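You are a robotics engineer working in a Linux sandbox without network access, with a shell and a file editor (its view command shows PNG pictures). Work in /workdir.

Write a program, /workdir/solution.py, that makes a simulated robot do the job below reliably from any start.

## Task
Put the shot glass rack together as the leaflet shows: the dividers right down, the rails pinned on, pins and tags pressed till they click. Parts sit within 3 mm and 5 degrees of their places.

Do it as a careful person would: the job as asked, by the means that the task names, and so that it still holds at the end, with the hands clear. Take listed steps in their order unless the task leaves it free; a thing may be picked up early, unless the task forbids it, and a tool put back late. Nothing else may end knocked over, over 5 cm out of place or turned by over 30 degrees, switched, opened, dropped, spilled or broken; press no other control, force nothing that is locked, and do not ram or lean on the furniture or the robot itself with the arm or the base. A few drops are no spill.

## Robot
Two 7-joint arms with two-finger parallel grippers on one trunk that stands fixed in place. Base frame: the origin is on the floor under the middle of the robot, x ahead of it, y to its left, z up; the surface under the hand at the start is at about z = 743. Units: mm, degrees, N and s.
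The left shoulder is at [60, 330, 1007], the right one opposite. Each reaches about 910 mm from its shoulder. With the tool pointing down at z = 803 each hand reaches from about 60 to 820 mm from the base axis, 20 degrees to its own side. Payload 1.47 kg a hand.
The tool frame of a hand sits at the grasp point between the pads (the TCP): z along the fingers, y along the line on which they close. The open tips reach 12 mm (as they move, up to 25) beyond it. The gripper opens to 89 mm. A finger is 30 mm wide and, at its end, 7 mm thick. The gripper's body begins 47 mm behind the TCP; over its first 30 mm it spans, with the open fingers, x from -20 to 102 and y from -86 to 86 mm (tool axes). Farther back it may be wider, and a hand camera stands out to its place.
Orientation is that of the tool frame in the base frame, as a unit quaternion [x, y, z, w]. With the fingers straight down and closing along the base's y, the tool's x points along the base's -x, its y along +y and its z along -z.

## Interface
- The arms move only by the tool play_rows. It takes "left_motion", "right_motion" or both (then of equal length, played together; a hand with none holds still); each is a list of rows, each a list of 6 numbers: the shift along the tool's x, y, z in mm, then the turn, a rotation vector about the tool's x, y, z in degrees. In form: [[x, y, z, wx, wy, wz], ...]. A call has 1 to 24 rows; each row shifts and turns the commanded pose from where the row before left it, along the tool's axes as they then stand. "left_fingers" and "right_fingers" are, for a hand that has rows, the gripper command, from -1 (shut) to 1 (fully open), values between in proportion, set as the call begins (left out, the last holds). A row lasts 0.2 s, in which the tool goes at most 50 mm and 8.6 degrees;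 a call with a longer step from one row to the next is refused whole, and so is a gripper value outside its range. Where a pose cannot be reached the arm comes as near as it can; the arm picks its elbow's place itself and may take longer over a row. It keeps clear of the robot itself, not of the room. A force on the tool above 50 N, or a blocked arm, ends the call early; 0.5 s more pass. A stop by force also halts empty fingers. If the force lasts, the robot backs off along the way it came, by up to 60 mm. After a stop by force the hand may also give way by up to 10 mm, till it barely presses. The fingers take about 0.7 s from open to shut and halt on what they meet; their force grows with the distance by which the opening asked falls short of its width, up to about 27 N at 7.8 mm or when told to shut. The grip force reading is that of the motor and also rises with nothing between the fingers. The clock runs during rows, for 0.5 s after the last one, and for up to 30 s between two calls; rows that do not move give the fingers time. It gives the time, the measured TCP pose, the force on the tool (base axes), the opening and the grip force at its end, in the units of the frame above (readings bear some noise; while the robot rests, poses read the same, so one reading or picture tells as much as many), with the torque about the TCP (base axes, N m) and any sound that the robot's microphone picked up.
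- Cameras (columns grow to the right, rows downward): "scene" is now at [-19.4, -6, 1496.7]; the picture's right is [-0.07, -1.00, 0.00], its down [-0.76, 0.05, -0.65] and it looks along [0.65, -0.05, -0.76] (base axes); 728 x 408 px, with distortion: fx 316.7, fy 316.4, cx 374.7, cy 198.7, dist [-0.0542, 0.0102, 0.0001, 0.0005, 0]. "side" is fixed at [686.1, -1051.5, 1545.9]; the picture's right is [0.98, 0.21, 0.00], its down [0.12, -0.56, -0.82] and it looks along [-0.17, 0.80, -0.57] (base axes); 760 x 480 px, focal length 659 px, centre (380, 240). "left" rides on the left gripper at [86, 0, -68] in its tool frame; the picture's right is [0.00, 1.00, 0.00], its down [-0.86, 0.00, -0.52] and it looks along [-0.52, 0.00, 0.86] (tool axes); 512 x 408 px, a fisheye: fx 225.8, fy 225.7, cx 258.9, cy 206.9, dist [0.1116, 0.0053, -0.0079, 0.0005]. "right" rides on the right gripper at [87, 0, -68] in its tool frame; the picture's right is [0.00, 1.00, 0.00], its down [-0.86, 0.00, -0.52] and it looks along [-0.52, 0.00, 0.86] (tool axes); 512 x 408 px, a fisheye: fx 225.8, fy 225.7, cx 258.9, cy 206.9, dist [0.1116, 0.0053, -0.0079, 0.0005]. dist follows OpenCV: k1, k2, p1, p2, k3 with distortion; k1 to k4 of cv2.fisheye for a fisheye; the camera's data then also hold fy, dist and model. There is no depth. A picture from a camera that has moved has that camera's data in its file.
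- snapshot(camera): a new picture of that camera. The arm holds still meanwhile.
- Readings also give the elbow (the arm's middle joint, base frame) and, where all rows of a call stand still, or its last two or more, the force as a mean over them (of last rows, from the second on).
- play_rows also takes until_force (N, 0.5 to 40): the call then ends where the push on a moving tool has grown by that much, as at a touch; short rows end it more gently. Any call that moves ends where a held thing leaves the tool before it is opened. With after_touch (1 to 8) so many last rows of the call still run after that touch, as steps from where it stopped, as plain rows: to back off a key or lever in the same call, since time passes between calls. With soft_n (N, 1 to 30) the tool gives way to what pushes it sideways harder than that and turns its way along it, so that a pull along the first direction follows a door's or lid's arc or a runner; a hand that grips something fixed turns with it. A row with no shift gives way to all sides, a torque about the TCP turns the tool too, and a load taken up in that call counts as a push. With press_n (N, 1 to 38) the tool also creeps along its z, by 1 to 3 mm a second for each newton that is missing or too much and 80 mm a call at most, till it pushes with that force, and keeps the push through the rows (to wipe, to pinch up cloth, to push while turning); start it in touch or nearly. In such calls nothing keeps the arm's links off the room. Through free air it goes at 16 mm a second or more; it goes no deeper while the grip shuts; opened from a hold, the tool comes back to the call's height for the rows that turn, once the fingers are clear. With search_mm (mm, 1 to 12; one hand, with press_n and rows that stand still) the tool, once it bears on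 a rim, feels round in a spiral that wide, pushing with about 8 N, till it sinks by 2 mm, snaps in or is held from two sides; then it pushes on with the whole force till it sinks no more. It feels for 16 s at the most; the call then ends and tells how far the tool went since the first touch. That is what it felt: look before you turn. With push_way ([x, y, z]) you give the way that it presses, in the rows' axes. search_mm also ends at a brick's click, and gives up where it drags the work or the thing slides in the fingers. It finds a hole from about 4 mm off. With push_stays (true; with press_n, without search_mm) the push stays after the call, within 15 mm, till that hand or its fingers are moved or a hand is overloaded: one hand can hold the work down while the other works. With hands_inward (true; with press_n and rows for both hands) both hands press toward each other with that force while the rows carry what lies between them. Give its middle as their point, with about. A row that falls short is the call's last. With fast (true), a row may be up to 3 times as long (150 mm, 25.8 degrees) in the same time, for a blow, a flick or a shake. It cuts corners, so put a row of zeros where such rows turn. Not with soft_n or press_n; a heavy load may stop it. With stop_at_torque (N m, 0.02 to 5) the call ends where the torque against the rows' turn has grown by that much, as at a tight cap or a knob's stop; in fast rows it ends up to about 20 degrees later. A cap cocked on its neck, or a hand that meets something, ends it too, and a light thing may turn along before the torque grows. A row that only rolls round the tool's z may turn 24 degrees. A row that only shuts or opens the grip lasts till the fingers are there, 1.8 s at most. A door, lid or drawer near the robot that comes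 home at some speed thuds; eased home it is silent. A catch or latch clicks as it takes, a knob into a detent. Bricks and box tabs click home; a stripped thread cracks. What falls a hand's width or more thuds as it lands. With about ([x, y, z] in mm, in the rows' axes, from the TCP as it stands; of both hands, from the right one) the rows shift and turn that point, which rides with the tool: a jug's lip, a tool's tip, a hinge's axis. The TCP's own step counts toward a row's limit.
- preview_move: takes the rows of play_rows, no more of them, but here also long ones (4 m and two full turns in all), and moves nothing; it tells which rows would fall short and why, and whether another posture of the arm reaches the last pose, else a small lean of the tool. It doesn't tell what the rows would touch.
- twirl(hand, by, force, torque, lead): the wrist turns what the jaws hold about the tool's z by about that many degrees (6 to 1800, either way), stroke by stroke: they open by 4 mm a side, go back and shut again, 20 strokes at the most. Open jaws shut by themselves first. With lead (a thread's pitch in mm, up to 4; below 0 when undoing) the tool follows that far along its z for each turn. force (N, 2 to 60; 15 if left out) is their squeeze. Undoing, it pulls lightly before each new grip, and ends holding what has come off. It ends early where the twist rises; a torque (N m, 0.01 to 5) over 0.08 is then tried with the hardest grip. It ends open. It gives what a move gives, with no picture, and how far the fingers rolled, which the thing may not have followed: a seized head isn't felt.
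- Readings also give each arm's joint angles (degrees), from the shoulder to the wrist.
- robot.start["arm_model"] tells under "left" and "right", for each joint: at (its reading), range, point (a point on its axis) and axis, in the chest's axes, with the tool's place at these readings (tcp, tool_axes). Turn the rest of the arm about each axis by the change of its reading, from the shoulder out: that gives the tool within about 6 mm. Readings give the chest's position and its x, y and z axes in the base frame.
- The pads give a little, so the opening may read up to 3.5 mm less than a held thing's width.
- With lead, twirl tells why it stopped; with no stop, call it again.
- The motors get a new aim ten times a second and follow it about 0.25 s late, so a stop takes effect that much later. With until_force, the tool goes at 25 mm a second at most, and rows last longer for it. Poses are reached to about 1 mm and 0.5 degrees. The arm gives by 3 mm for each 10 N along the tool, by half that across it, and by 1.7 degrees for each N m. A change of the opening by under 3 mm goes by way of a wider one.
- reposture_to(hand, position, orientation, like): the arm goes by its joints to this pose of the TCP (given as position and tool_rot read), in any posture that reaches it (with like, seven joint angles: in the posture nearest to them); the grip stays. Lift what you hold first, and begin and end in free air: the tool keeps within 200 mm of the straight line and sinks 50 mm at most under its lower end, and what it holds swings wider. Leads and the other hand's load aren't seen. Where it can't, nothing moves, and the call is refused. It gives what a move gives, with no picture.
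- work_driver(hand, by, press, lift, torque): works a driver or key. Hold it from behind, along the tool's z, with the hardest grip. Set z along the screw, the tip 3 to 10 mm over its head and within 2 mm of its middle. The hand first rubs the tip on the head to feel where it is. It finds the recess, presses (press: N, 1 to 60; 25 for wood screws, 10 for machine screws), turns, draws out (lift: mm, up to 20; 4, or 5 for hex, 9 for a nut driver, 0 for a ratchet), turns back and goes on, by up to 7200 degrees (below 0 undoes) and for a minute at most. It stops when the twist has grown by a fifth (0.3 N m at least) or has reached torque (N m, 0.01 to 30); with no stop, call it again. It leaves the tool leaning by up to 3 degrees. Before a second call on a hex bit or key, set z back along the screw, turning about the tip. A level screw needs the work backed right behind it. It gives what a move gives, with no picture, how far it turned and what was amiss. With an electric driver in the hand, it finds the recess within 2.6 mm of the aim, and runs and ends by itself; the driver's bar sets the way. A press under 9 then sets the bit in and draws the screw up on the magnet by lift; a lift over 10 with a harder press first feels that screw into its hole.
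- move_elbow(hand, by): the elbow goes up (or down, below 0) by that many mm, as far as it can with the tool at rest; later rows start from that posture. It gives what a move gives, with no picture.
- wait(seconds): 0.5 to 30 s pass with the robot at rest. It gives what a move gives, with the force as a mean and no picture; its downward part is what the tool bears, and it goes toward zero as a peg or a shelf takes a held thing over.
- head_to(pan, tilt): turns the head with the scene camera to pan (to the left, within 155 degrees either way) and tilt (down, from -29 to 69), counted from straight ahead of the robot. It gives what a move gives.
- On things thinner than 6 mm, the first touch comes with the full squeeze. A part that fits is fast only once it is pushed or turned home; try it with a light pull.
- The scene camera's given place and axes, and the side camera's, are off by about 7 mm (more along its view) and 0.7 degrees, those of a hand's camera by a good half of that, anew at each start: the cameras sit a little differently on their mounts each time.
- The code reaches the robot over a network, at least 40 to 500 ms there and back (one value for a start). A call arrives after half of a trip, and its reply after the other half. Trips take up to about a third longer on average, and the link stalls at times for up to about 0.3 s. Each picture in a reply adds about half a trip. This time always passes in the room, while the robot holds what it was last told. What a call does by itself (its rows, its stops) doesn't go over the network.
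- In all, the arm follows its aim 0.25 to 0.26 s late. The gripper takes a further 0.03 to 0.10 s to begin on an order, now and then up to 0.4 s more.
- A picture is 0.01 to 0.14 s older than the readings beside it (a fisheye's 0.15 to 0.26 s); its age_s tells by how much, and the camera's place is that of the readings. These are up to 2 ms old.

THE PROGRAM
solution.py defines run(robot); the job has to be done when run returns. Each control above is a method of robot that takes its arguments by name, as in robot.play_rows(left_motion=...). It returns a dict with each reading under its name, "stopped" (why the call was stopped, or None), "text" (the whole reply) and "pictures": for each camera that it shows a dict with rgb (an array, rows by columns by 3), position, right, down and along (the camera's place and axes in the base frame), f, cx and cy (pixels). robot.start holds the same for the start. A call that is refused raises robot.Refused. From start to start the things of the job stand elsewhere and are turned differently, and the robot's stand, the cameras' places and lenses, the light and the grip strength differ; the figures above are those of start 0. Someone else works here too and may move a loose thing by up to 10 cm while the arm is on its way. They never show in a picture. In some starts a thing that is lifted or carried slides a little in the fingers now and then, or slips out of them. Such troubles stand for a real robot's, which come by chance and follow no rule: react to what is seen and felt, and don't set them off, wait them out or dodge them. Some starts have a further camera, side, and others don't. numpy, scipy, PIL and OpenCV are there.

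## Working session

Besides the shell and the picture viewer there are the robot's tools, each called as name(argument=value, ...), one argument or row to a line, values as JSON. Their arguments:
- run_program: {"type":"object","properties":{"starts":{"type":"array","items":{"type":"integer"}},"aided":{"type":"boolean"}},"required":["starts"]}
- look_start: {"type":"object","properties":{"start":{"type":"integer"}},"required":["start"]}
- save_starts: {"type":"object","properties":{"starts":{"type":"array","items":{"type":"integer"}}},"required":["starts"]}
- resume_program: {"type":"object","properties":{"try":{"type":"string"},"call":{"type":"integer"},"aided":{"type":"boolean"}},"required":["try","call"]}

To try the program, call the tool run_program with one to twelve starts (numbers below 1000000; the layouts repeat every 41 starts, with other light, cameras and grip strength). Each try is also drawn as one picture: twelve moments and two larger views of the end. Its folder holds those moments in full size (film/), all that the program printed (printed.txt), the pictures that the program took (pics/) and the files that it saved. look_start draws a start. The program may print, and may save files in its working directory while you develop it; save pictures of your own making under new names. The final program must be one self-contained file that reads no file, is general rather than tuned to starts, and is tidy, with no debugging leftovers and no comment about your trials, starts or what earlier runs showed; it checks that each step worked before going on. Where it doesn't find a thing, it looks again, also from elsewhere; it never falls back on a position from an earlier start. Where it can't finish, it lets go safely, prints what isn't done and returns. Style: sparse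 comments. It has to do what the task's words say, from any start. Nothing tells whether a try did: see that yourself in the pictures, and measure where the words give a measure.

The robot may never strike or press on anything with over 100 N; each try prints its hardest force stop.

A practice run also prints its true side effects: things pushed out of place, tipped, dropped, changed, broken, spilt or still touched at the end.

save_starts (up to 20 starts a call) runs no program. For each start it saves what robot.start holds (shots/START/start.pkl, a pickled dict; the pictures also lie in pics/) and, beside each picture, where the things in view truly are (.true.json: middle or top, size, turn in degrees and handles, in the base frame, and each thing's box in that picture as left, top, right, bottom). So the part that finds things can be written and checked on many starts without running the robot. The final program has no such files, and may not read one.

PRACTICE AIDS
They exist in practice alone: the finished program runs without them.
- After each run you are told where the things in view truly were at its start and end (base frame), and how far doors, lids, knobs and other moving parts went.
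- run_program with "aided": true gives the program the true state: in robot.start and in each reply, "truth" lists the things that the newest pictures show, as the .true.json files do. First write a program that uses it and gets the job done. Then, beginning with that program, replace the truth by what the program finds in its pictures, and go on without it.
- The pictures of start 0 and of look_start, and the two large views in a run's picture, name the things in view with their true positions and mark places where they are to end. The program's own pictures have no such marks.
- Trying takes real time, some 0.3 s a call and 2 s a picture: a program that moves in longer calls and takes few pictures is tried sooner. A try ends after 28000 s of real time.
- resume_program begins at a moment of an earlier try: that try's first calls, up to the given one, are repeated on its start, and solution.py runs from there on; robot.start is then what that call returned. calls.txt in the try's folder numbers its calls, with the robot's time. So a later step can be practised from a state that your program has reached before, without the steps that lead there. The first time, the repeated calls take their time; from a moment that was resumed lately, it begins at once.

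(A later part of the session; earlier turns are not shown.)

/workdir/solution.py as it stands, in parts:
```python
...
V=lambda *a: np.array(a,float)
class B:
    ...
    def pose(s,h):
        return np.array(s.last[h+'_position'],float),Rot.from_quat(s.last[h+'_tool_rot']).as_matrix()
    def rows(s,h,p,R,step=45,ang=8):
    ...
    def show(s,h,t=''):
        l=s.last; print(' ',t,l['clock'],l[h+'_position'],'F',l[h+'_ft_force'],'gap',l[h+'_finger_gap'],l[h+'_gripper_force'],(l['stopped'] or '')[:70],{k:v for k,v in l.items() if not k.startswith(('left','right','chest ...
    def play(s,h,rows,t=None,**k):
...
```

View /workdir/view/a.png

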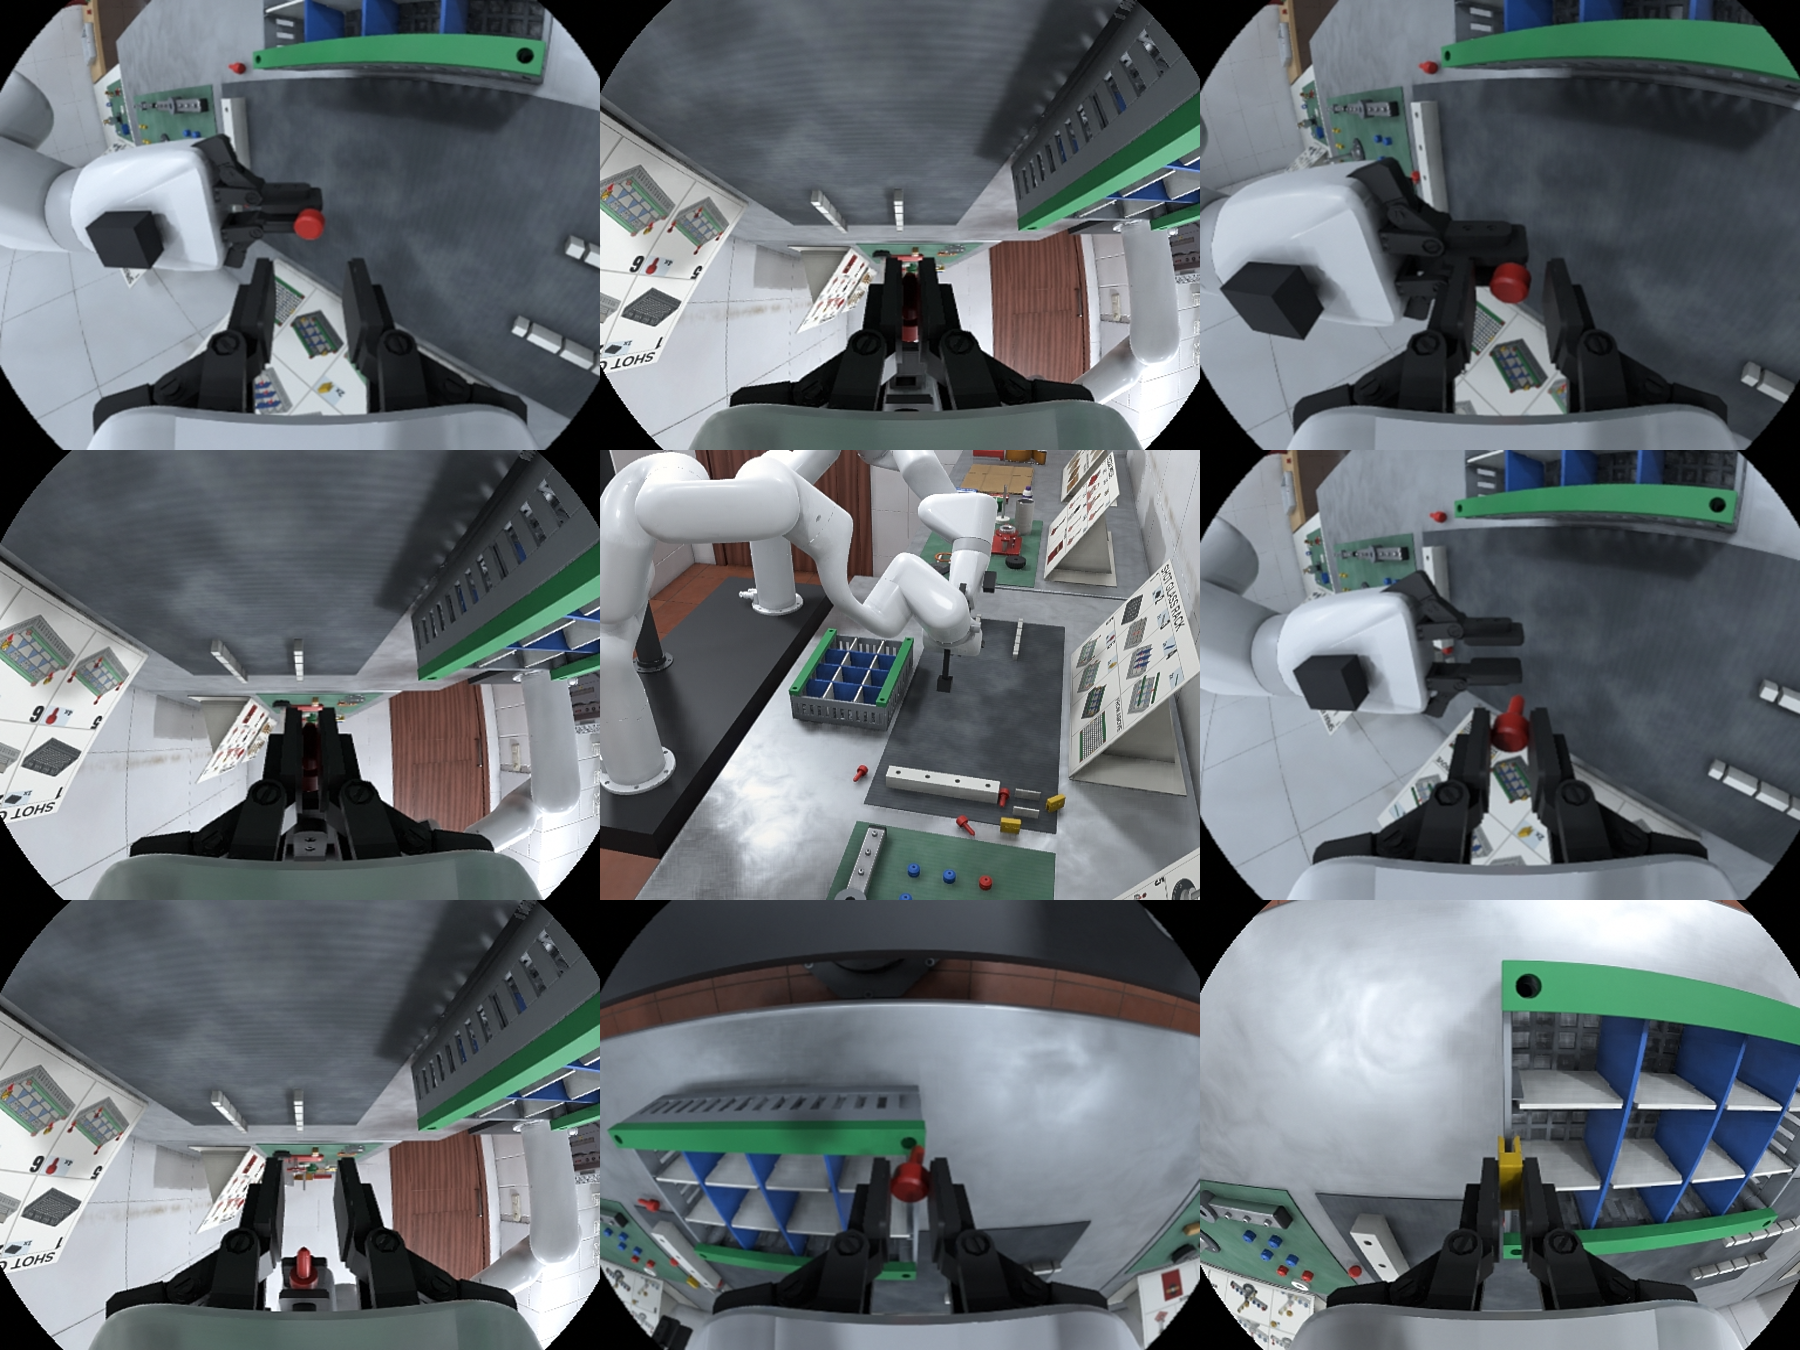

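```bash
cd /workdir
mkdir -p src; cat > src/a_geometry.py <<'E'
"""Puts the shot glass rack together.

The rack is stood on the bench in front of the mat, where both arms reach it. Parts are found by
fitting their outlines to the hand cameras' pictures; parts that lie flat go from hand to hand so
that each is put in from straight above.
"""
import itertools

import cv2
import numpy as np
from scipy.spatial.transform import Rotation

X, Y, Z = np.eye(3)
HANDS = ("left", "right")
OTHER = {"left": "right", "right": "left"}
SIDE = {"left": 1.0, "right": -1.0}
MAT_Z, BENCH_Z = 743.0, 740.0


class Setback(Exception):
    """A step did not work; it may be tried again."""


def vec(*values):
    return np.array(values, float)


def unit(v):
    return v / (np.linalg.norm(v, axis=-1, keepdims=True) + 1e-12)


def turn(axis, degrees):
    return Rotation.from_rotvec(np.radians(degrees) * np.asarray(axis, float)).as_matrix()


def turn_vector(R):
    return np.degrees(Rotation.from_matrix(R).as_rotvec())


def turn_between(a, b):
    axis = np.cross(a, b)
    if np.linalg.norm(axis) < 1e-9:
        axis = np.cross(a, X if abs(a[0]) < 0.9 else Y)
    return turn(unit(axis), angle(a, b))


def angle(a, b):
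    return np.degrees(np.arccos(np.clip(unit(a) @ unit(b), -1, 1)))


def heading(v):
    return np.degrees(np.arctan2(v[1], v[0]))


def level(degrees):
    return vec(np.cos(np.radians(degrees)), np.sin(np.radians(degrees)), 0)


def at_height(p, z):
    return vec(p[0], p[1], z)


def down(yaw=0.0, pitch=0.0, roll=0.0):
    """Tool axes. At yaw 0 the camera is on the robot's side; pitch swings the fingers away from it."""
    return turn(Z, yaw) @ turn(Y, -pitch) @ turn(X, roll) @ np.diag([-1.0, 1.0, -1.0])


class Pose:
    def __init__(self, p=(0, 0, 0), R=np.eye(3)):
        self.p, self.R = np.array(p, float), np.array(R, float)

    def __call__(self, points):
        return np.asarray(points, float) @ self.R.T + self.p

    def __matmul__(self, other):
        return Pose(self(other.p), self.R @ other.R)

    def local(self, points):
        return (np.asarray(points, float) - self.p) @ self.R

    def inverse(self):
        return Pose(-self.p @ self.R, self.R.T)

    def shifted(self, by):
        return Pose(self.p + by, self.R)

    def nudged(self, step):
        """Shift (mm) and turn (degrees) in the pose's own axes."""
        return self @ Pose(step[:3], Rotation.from_rotvec(np.radians(step[3:])).as_matrix())

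    def offset_to(self, other):
        return np.r_[self.local(other.p), turn_vector(self.R.T @ other.R)]

    @property
    def yaw(self):
        return heading(self.R[:, 0])


def flat(p, yaw=0.0):
    return Pose(p, turn(Z, yaw))


class Box:
    def __init__(self, pose, half):
        self.pose, self.half = pose, np.array(half, float)

    @staticmethod
    def span(x, y, z):
        limits = np.sort(np.array([x, y, z], float))
        return Box(Pose(limits.mean(1)), (limits[:, 1] - limits[:, 0]) / 2)

    def moved(self, pose):
        return Box(pose @ self.pose, self.half)

    def corners(self):
        return self.pose(np.array(list(itertools.product((-1, 1), repeat=3))) * self.half)

    def skin(self, spacing):
        axes = [np.linspace(-h, h, int(np.ceil(2 * h / spacing)) + 1) for h in self.half]
        points = np.stack(np.meshgrid(*axes), -1).reshape(-1, 3)
        return self.pose(points[(np.abs(points) > self.half - 1e-6).any(1)])

    def distance(self, points):
        d = np.abs(self.pose.local(points)) - self.half
        return np.linalg.norm(np.maximum(d, 0), axis=-1) + np.minimum(d.max(-1), 0)

    def hides(self, eye, points, margin=0.0):
        start, rays = self.pose.local(eye), (points - eye) @ self.pose.R
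        rays = np.where(np.abs(rays) < 1e-9, 1e-9, rays)
        a, b = (-self.half - margin - start) / rays, (self.half + margin - start) / rays
        enter, leave = np.minimum(a, b).max(-1), np.maximum(a, b).min(-1)
        short = 1 - (2.0 + 2 * margin) / np.linalg.norm(rays, axis=-1)
        return (enter < leave) & (leave > 0) & (enter < short)


def tip_reach(gap):
    """How far the finger tips stand out beyond the TCP at this opening."""
    return float(np.interp(gap, [0, 9, 18, 31, 44, 67, 89], [24.6, 25.1, 25.1, 24.8, 23.8, 19.6, 12.2]))


def finger_boxes(gap):
    g, tip = gap / 2, tip_reach(gap)
    boxes = []
    for s in (-1, 1):
        boxes += [Box.span((-15, 15), (s * g, s * (g + 7.2)), (tip - 16, tip)),
                  Box.span((-15, 15), (s * g, s * (g + 11)), (tip - 40, tip - 16)),
                  Box.span((-17, 17), (s * g, s * (g + 22)), (tip - 62, tip - 40)),
                  Box.span((-17, 17), (s * g, s * max(g + 42, 62)), (-75, tip - 56))]
    return boxes


HAND_BODY = [Box.span((-24, 45), (-58, 58), (-150, -47)), Box.span((45, 112), (-24, 24), (-110, -47))]
E
cat > src/b_parts.py <<'E'


def line_marks(a, b, outward, spacing, face=Z):
    """Points along an edge of a bright face: place, way along, way off the face, and the face's normal."""
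    a, b = np.array(a, float), np.array(b, float)
    n = max(1, int(round(np.linalg.norm(b - a) / spacing)))
    return np.array([[a + (b - a) * (i + 0.5) / n, unit(b - a), outward, face] for i in range(n)], float)


def strip_marks(a, b, width, spacing):
    a, b = np.array(a, float), np.array(b, float)
    across = np.cross(unit(b - a), Z)
    return np.concatenate([line_marks(a + s * across * width / 2, b + s * across * width / 2, s * across, spacing)
                           for s in (-1, 1)])


def hole_marks(centre, radius, face=Z, count=14):
    return np.array([[centre + radius * level(a), level(a + 90), -level(a), face]
                     for a in np.arange(count) * 360 / count], float)


def rings(*profile):
    return np.array([r * level(a) + z * Z for r, z in profile for a in range(0, 360, 15)])


class Shape:
    """A part: convex pieces for its outline, marked edges, and boxes for hiding and for clearance."""

    def __init__(self, name, colour, boxes, hulls=(), marks=(), spacing=6.0):
        self.name, self.colour, self.boxes, self.hulls, self.spacing = name, colour, boxes, hulls, spacing
        self.marks = np.concatenate(marks) if len(marks) else np.zeros((0, 4, 3))


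class Thing:
    def __init__(self, shape, pose, quality=1.0):
        self.shape, self.pose, self.quality = shape, pose, quality

    def boxes(self):
        return [box.moved(self.pose) for box in self.shape.boxes]


RACK_L, RACK_W, RACK_H, WALL, FLOOR = 124.0, 94.0, 60.0, 4.0, 5.0
POST_X, POST_Y = 115.0, 85.0
GRID_X, GRID_Y = 15.0, 15.0
PLATE_H = 27.0
RAIL_H = 6.0
PIN_H, PIN_HEAD = 18.5, 12.0
TAG_H, TAG_CAP = 12.5, 10.0


def rack_shape(with_floor):
    marks, boxes = [], []
    for s in (-1, 1):
        x, y = s * (RACK_L - WALL / 2), s * (RACK_W - WALL / 2)
        marks += [strip_marks((-104, y, RACK_H), (104, y, RACK_H), WALL, 6),
                  strip_marks((x, -74, RACK_H), (x, 74, RACK_H), WALL, 5)]
        marks += [hole_marks(vec(s * POST_X, t * POST_Y, RACK_H), 4.5) for t in (-1, 1)]
        boxes += [Box.span((-RACK_L, RACK_L), (y - 2, y + 2), (0, RACK_H)),
                  Box.span((x - 2, x + 2), (-RACK_W, RACK_W), (0, RACK_H))]
    if with_floor:
        marks += [strip_marks((i * GRID_X, -5 * GRID_Y, FLOOR), (i * GRID_X, 5 * GRID_Y, FLOOR), 3.6, GRID_Y)
                  for i in range(-6, 7)]
        marks += [strip_marks((-7 * GRID_X, i * GRID_Y, FLOOR), (7 * GRID_X, i * GRID_Y, FLOOR), 3.6, GRID_X)
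                  for i in range(-4, 5)]
    return Shape("rack", "grey", boxes, marks=marks)


RACK, RACK_WITH_FLOOR = rack_shape(False), rack_shape(True)
E
cat > src/c_vision.py <<'E'


def sample(image, uv):
    points = np.asarray(uv, np.float32).reshape(-1, 2)
    rows = -(-len(points) // 1024)
    grid = np.zeros((max(rows, 1) * 1024, 2), np.float32)
    grid[:len(points)] = points
    values = cv2.remap(image, grid.reshape(-1, 1024, 2), None, cv2.INTER_LINEAR)
    return values.reshape(-1)[:len(points)].reshape(np.shape(uv)[:-1])


class View:
    """One picture of a hand camera. mounts holds each camera's correction."""

    def __init__(self, picture, hand, mounts, grippers):
        self.hand, self.mounts, self.grippers = hand, mounts, grippers
        axes = np.array([picture["right"], picture["down"], picture["along"]], float).T
        self.given = Pose(picture["position"], Rotation.from_matrix(axes).as_matrix())
        self.focal = vec(picture["f"], picture.get("fy", picture["f"]))
        self.centre = vec(picture["cx"], picture["cy"])
        self.dist = np.array(picture["dist"], float)
        self.rgb = np.asarray(picture["rgb"])
        self.channels = {}
        rows, columns = np.indices(self.rgb.shape[:2])
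        self.inside = np.hypot(columns - self.centre[0], rows - self.centre[1]) < 262
        self.inside[:3] = self.inside[-55:] = self.inside[:, :3] = self.inside[:, -3:] = False
        self.inside = self.inside.astype(np.float32)

    @property
    def pose(self):
        return self.given @ self.mounts[self.hand]

    def bend(self, t):
        k = self.dist
        return t * (1 + t * t * (k[0] + t * t * (k[1] + t * t * (k[2] + t * t * k[3]))))

    def pixels(self, local):
        r = np.hypot(local[..., 0], local[..., 1]) + 1e-9
        t = np.minimum(np.arctan2(r, local[..., 2]), 1.5)
        return local[..., :2] * (self.bend(t) / r)[..., None] * self.focal + self.centre

    def project(self, points):
        return self.pixels(self.pose.local(points))

    def on_plane(self, uv, z):
        d = (np.asarray(uv, float) - self.centre) / self.focal
        r = np.linalg.norm(d, axis=-1, keepdims=True) + 1e-9
        table = np.linspace(0, 1.5, 600)
        t = np.interp(r, self.bend(table), table)
        rays = np.concatenate([d / r * np.sin(t), np.cos(t)], -1) @ self.pose.R.T
        return self.pose.p + rays * (z - self.pose.p[2]) / np.minimum(rays[..., 2:], -1e-3)

    def sees(self, points, boxes=()):
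        eye = self.pose.p
        seen = sample(self.inside, self.project(points)) > 0.99
        for box in self.grippers:
            seen &= ~box.hides(eye, points, 1.5)
        for box in boxes:
            seen &= ~box.hides(eye, points, -0.3)
        return seen

    def balanced(self):
        if "rgb" not in self.channels:
            rgb = self.rgb.astype(np.float32)
            pixels = rgb[self.inside > 0]
            pixels = pixels[(pixels.min(1) > 35) & (pixels.max(1) < 240)]
            pixels = pixels[np.ptp(pixels, axis=1) < 0.3 * pixels.max(1)]
            if len(pixels) > 500:
                rgb /= np.median(pixels / pixels.mean(1, keepdims=True), axis=0)
            self.channels["rgb"] = rgb
        return self.channels["rgb"]

    def channel(self, colour):
        """Brightness, or how far the colour stands out from grey."""
        if colour not in self.channels:
            r, g, b = np.moveaxis(self.balanced(), 2, 0)
            image = {"grey": lambda: 60 * np.log((r + g + b) / 3 + 25),
                     "red": lambda: r - np.maximum(g, b) - np.maximum(g - b, 0),
                     "yellow": lambda: np.minimum(r, g) - b - 0.5 * np.maximum(r - 1.4 * g, 0),
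                     "green": lambda: g - np.maximum(r, b),
                     "blue": lambda: b - np.maximum(r, g)}[colour]()
            if colour != "grey":
                image = np.maximum(image, 0)
            self.channels[colour] = cv2.GaussianBlur(image.astype(np.float32), (0, 0), 0.6)
        return self.channels[colour]

    def mask(self, colour):
        key = colour + " mask"
        if key not in self.channels:
            share = self.channel(colour) / (cv2.GaussianBlur(self.balanced().max(2), (0, 0), 0.6) + 15)
            self.channels[key] = (share > (0.24 if colour in ("green", "blue") else 0.3)).astype(np.float32)
        return self.channels[key]

    def from_above(self, image, frame, half, step):
        """The picture laid on the plane of frame; rows run along its x, columns along its y."""
        xs, ys = (np.arange(-h, h + step / 2, step) for h in half)
        points = frame(np.stack(np.meshgrid(xs, ys, [0.0], indexing="ij"), -1)[:, :, 0])
        coarse = self.sees(points[::3, ::3]).astype(np.uint8)
        seen = cv2.resize(coarse, points.shape[1::-1], interpolation=cv2.INTER_NEAREST)
        return sample(image, self.project(points)), seen > 0, points


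def outline(shape, eye):
    """Points, ways along and ways outward of the shape's outline as seen from eye (own axes)."""
    ahead = unit(-eye)
    across = unit(np.cross(ahead, Z if abs(ahead[2]) < 0.9 else X))
    axes = np.array([across, np.cross(ahead, across), ahead]).T

    def flatten(points):
        c = (points - eye) @ axes
        return c[:, :2] / np.maximum(c[:, 2:], 1.0) * np.linalg.norm(eye)

    loops = [hull[cv2.convexHull(flatten(hull).astype(np.float32), returnPoints=False)[:, 0]] for hull in shape.hulls]
    found = [np.zeros((0, 3, 3))]
    for loop in loops:
        sides = np.roll(loop, -1, 0) - loop
        rays = unit(loop + sides / 2 - eye)
        ends = np.cumsum(np.linalg.norm(np.cross(sides, rays), axis=1))
        at = np.arange(shape.spacing / 2, ends[-1], shape.spacing)
        i = np.searchsorted(ends, at)
        starts = np.r_[0, ends[:-1]]
        points = loop[i] + sides[i] * ((at - starts[i]) / (ends[i] - starts[i]))[:, None]
        outward = unit(np.cross(sides[i], points - eye))
        outward *= np.sign(np.sum(outward * (points - loop.mean(0)), axis=1))[:, None]
        keep = np.ones(len(points), bool)
        for other in loops:
            if other is not loop:
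                a, q = flatten(other), flatten(points + outward)
                d = np.roll(a, -1, 0) - a
                turns = d[:, 0] * (q[:, None, 1] - a[:, 1]) - d[:, 1] * (q[:, None, 0] - a[:, 0])
                keep &= ~((turns > 0).all(1) | (turns < 0).all(1))
        found.append(np.stack([points, unit(sides[i]), outward], 1)[keep])
    return np.concatenate(found)


def edge_points(view, thing, boxes):
    """For each kind of edge that the view should show: channel, polarity, points, pixels, normals."""
    shape, pose = thing.shape, thing.pose
    eye = pose.local(view.pose.p)
    facing = np.sum(unit(eye - shape.marks[:, 0]) * shape.marks[:, 3], axis=1) > 0.25
    kinds = [(shape.marks[facing, :3], "grey", 1, list(boxes) + thing.boxes())]
    if len(shape.hulls):
        kinds.append((outline(shape, eye), shape.colour, 0 if shape.colour == "grey" else 1, boxes))
    for edges, colour, polarity, hiding in kinds:
        if not len(edges):
            continue
        edges = edges[view.sees(pose(edges[:, 0]), hiding)]
        if not len(edges):
            continue
        uv = view.project(pose(edges[:, 0]))
        along = unit(view.project(pose(edges[:, 0] + 0.2 * edges[:, 1])) - uv)
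        normals = along[:, ::-1] * vec(1, -1)
        outward = view.project(pose(edges[:, 0] + 0.2 * edges[:, 2])) - uv
        normals *= np.where(np.sum(normals * outward, axis=1) < 0, -1, 1)[:, None]
        yield colour, polarity, edges[:, 0], uv, normals, along


def match_edges(view, thing, reach, boxes=()):
    """Seeks each edge across its way. Gives points, normals, pixels found and weights."""
    found = [(np.zeros((0, 3)), np.zeros((0, 2)), np.zeros((0, 2)), np.zeros(0))]
    offsets = np.arange(-reach - 1, reach + 1.01, 0.5)
    for colour, polarity, points, uv, normals, along in edge_points(view, thing, boxes):
        line = uv[:, None] + offsets[:, None] * normals[:, None]
        profile = sum(sample(view.channel(colour), line + k * along[:, None]) for k in (-1, 0, 1)) / 3
        fall = profile[:, :-2] - profile[:, 2:]
        if not polarity:
            fall = np.abs(fall)
        middle = fall[:, 1:-1]
        peaks = np.where((middle >= fall[:, :-2]) & (middle > fall[:, 2:]), np.maximum(middle, 0), 0)
        best = np.argmax(np.sqrt(peaks) * np.exp(-0.5 * (offsets[2:-2] / (0.8 * reach)) ** 2), axis=1)
        rows = np.arange(len(uv))
        a, b, c = (fall[rows, best + k] for k in range(3))
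        shift = offsets[best + 2] + 0.5 * np.clip(0.5 * (a - c) / np.minimum(a - 2 * b + c, -1e-6), -0.5, 0.5)
        least = 1.5 if colour == "grey" else 3.0
        weights = np.clip(peaks[rows, best] / least - 1, 0, 1)
        found.append((points, normals, uv + shift[:, None] * normals, weights))
    return tuple(np.concatenate(part) for part in zip(*found))


def misses(view, pose, match):
    return np.sum((view.project(pose(match[0])) - match[2]) * match[1], axis=1)


def solve(residuals, weights, prior, spread, scale):
    """A few robust Gauss-Newton steps from zero; prior is where the parameters' prior lies."""
    x = np.zeros(len(spread))
    base = residuals(x)
    J = np.stack([(residuals(step) - base) / 0.02 for step in np.eye(len(x)) * 0.02], 1)
    for _ in range(5):
        w = weights / (1 + ((base + J @ x) / scale) ** 2) ** 2 / (2 * scale) ** 2
        x = np.linalg.solve(J.T @ (J * w[:, None]) + np.diag(spread ** -2.0), prior / spread ** 2 - J.T @ (w * base))
    return x


def fit(views, thing, spread, reaches=(5, 3, 2, 2), boxes=(), carriers=None):
    """Fits a thing to the views. spread: how far it may be from its guess, in mm and degrees (own axes)."""
    spread, guess, pose = np.array(spread, float), thing.pose, thing.pose
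    for reach in reaches:
        matches = [match_edges(view, Thing(thing.shape, pose), reach, boxes) for view in views]
        weights = np.concatenate([match[3] for match in matches])
        if len(weights) < 12:
            return Thing(thing.shape, pose, 0.0)

        def residuals(step):
            moved = pose.nudged(step)
            return np.concatenate([misses(view, moved, match) for view, match in zip(views, matches)])

        step = solve(residuals, weights, pose.offset_to(guess), spread, 0.5 * reach)
        error = residuals(step)
        pose = pose.nudged(step)
    return Thing(thing.shape, pose, float(np.mean(weights * np.exp(-0.5 * (error / 0.7) ** 2))))


def calibrate(views, rack):
    """Fits the cameras' mounts and the rack's pose together."""
    mounts = views[0].mounts
    hands = sorted({view.hand for view in views})
    # Each view is fitted alone first, as the mounts may be off by more than an edge search reaches.
    alone = [fit([view], Thing(RACK_WITH_FLOOR, rack), [5, 5, 5, 1, 1, 2], (6, 4, 3, 2)) for view in views]
    kept = [(view, match_edges(view, thing, 2)) for view, thing in zip(views, alone) if thing.quality > 0.55]
    if any(sum(view.hand == hand for view, _ in kept) < 3 for hand in hands):
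        raise Setback("the rack is not clear enough to check the cameras on")
    weights = np.concatenate([match[3] for _, match in kept])
    spread = np.r_[20, 20, 1, 0.1, 0.1, 5, np.tile([5, 5, 5, 1, 1, 1], len(hands))]
    for scale in (8, 4, 2, 1, 0.6):
        before = dict(mounts)

        def residuals(step):
            for i, hand in enumerate(hands):
                mounts[hand] = before[hand].nudged(step[6 + 6 * i:12 + 6 * i])
            return np.concatenate([misses(view, rack.nudged(step[:6]), match) for view, match in kept])

        resting = flat(at_height(rack.p, MAT_Z), rack.yaw)
        prior = np.concatenate([rack.offset_to(resting)] + [mounts[hand].offset_to(Pose()) for hand in hands])
        step = solve(residuals, weights, prior, spread, scale)
        error = residuals(step)
        rack = rack.nudged(step[:6])
    return rack, float(np.median(np.abs(error[weights > 0.5])))
E
cat > tools/lib.py <<'E'
import glob,pickle,sys,time
for _f in sorted(glob.glob('/workdir/src/[a-d]_*.py')): exec(compile(open(_f).read(),_f,'exec'))
np.set_printoptions(precision=2,suppress=True,linewidth=200)
def mkview(l,mounts):
    st=l['state']; boxes=[]
    for h in HANDS:
        T=Pose(st[h+'_position'],Rotation.from_quat(st[h+'_tool_rot']).as_matrix())
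        boxes+=[b.moved(T) for b in finger_boxes(st[h+'_finger_gap'])+(HAND_BODY if h!=l['cam'] else [])]
    return View(l['pic'],l['cam'],mounts,boxes)
def draw(v,things,k=2,boxes=(),crop=None,matches=False):
    im=cv2.resize(v.rgb,None,fx=k,fy=k,interpolation=cv2.INTER_CUBIC)[...,::-1].copy(); pts=[]
    for t in things:
        for e in edge_points(v,t,boxes):
            for q in e[3]:
                pts.append(q); cv2.circle(im,tuple(np.round(((q+.5)*k-.5)*8).astype(int)),8,(255,0,255) if t.shape.colour!='red' else (0,255,0),-1,cv2.LINE_AA,3)
    if crop and pts:
        c=(np.mean(pts,0)*k).astype(int); im=np.pad(im,((crop,crop),(crop,crop),(0,0)))[c[1]:c[1]+2*crop,c[0]:c[0]+2*crop]
    return im
def tile(ims,cols,out='/workdir/view/a.png'):
    H=max(i.shape[0] for i in ims);W=max(i.shape[1] for i in ims)
    ims=[np.pad(i,((0,H-i.shape[0]),(0,W-i.shape[1]),(0,0))) for i in ims]
    while len(ims)%cols: ims.append(ims[0]*0)
    cv2.imwrite(out,np.vstack([np.hstack(ims[i:i+cols]) for i in range(0,len(ims),cols)]))
def fmt(P): return '%s yaw %.2f tilt %.2f'%(np.round(P.p,2),P.yaw,angle(P.R[:,2],Z))
E
cat > /tmp/a.py <<'E'
exec(open('/workdir/tools/lib.py').read())
L=[l for l in pickle.load(open('/workdir/runs/006_start0/log.pkl','rb')) if l['tag']=='cal']
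for gx,gy,fl in [(15,15,5),(15.15,15.15,5),(15,15,4),(15,15,3)]:
    GRID_X,GRID_Y,FLOOR=gx,gy,fl; RACK_WITH_FLOOR=rack_shape(True)
    mounts={h:Pose() for h in HANDS}; V=[mkview(l,mounts) for l in L]
    t=time.time(); rack,e=calibrate(V,flat((608,26,743),-13)); print(gx,gy,fl,fmt(rack),e,time.time()-t,[Pose().offset_to(m) for m in mounts.values()])
    if (gx,fl)==(15,5):
        for v in V:
            f=fit([v],Thing(RACK_WITH_FLOOR,rack),[5,5,5,1,1,2]); g=fit([v],Thing(RACK,rack),[5,5,.01,.01,.01,2]); print(rack.offset_to(f.pose),round(f.quality,2),rack.offset_to(g.pose),round(g.quality,2))
        tile([draw(V[i],[Thing(RACK_WITH_FLOOR,rack)]) for i in (1,9)],2)
E
python3 /tmp/a.py
```

```text
15 15 5 [607.9   26.11 742.73] yaw -12.76 tilt 0.03 0.2632593116314383 2.457294225692749 [array([-2.13, -0.45,  1.74, -0.44, -0.23, -0.29]), array([-3.35,  1.18, -0.13, -0.03,  0.25, -0.02])]
[ 1.13  0.3   0.29 -0.17  0.01  0.03] 0.82 [ 1.16  0.41  0.   -0.   -0.    0.03] 0.75
[ 0.14 -0.29  0.02 -0.03  0.01 -0.  ] 0.82 [ 0.03 -0.25  0.   -0.   -0.   -0.03] 0.73
[ 0.07 -0.03 -0.11  0.15 -0.03 -0.05] 0.86 [ 0.15 -0.12 -0.    0.   -0.   -0.08] 0.77
[ 0.11 -0.14 -0.25 -0.14 -0.03  0.02] 0.83 [ 0.04 -0.13 -0.   -0.    0.    0.08] 0.72
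[ 0.23  0.07  0.   -0.11 -0.    0.04] 0.85 [ 0.17  0.1   0.   -0.    0.   -0.  ] 0.79
[-0.21 -0.05 -0.29  0.02  0.07 -0.01] 0.88 [-0.17  0.01 -0.    0.    0.   -0.01] 0.76
[-0.24  0.11  0.15  0.07 -0.26  0.07] 0.88 [-0.03  0.06  0.   -0.   -0.    0.11] 0.77
[-0.49 -0.    0.05  0.04 -0.02  0.03] 0.9 [-0.44 -0.06  0.    0.   -0.   -0.01] 0.76
[ 0.17  0.04 -0.13  0.01  0.    0.01] 0.88 [ 0.12  0.14 -0.    0.    0.    0.01] 0.73
[-0.02  0.07 -0.02  0.09  0.01 -0.  ] 0.9 [-0.1   0.21  0.    0.   -0.   -0.03] 0.74
15.15 15.15 5 [607.99  26.07 742.29] yaw -12.83 tilt 0.05 0.41082554857578646 2.380121946334839 [array([-1.81, -0.38,  1.99, -0.37, -0.33, -0.26]), array([-3.38,  0.53, -0.2 , -0.17,  0.24,  0.03])]
15 15 4 [607.95  26.13 743.19] yaw -12.73 tilt 0.01 0.289183886371227 2.3738303184509277 [array([-1.85, -0.5 ,  1.43, -0.46, -0.29, -0.36]), array([-3.62,  1.33, -0.28,  0.02,  0.31, -0.01])]
15 15 3 [608.02  26.13 743.6 ] yaw -12.71 tilt 0.11 0.3718729439934513 2.7299108505249023 [array([-1.72, -0.37,  1.27, -0.42, -0.32, -0.39]), array([-3.73,  1.68, -0.3 ,  0.14,  0.35, -0.01])]
```

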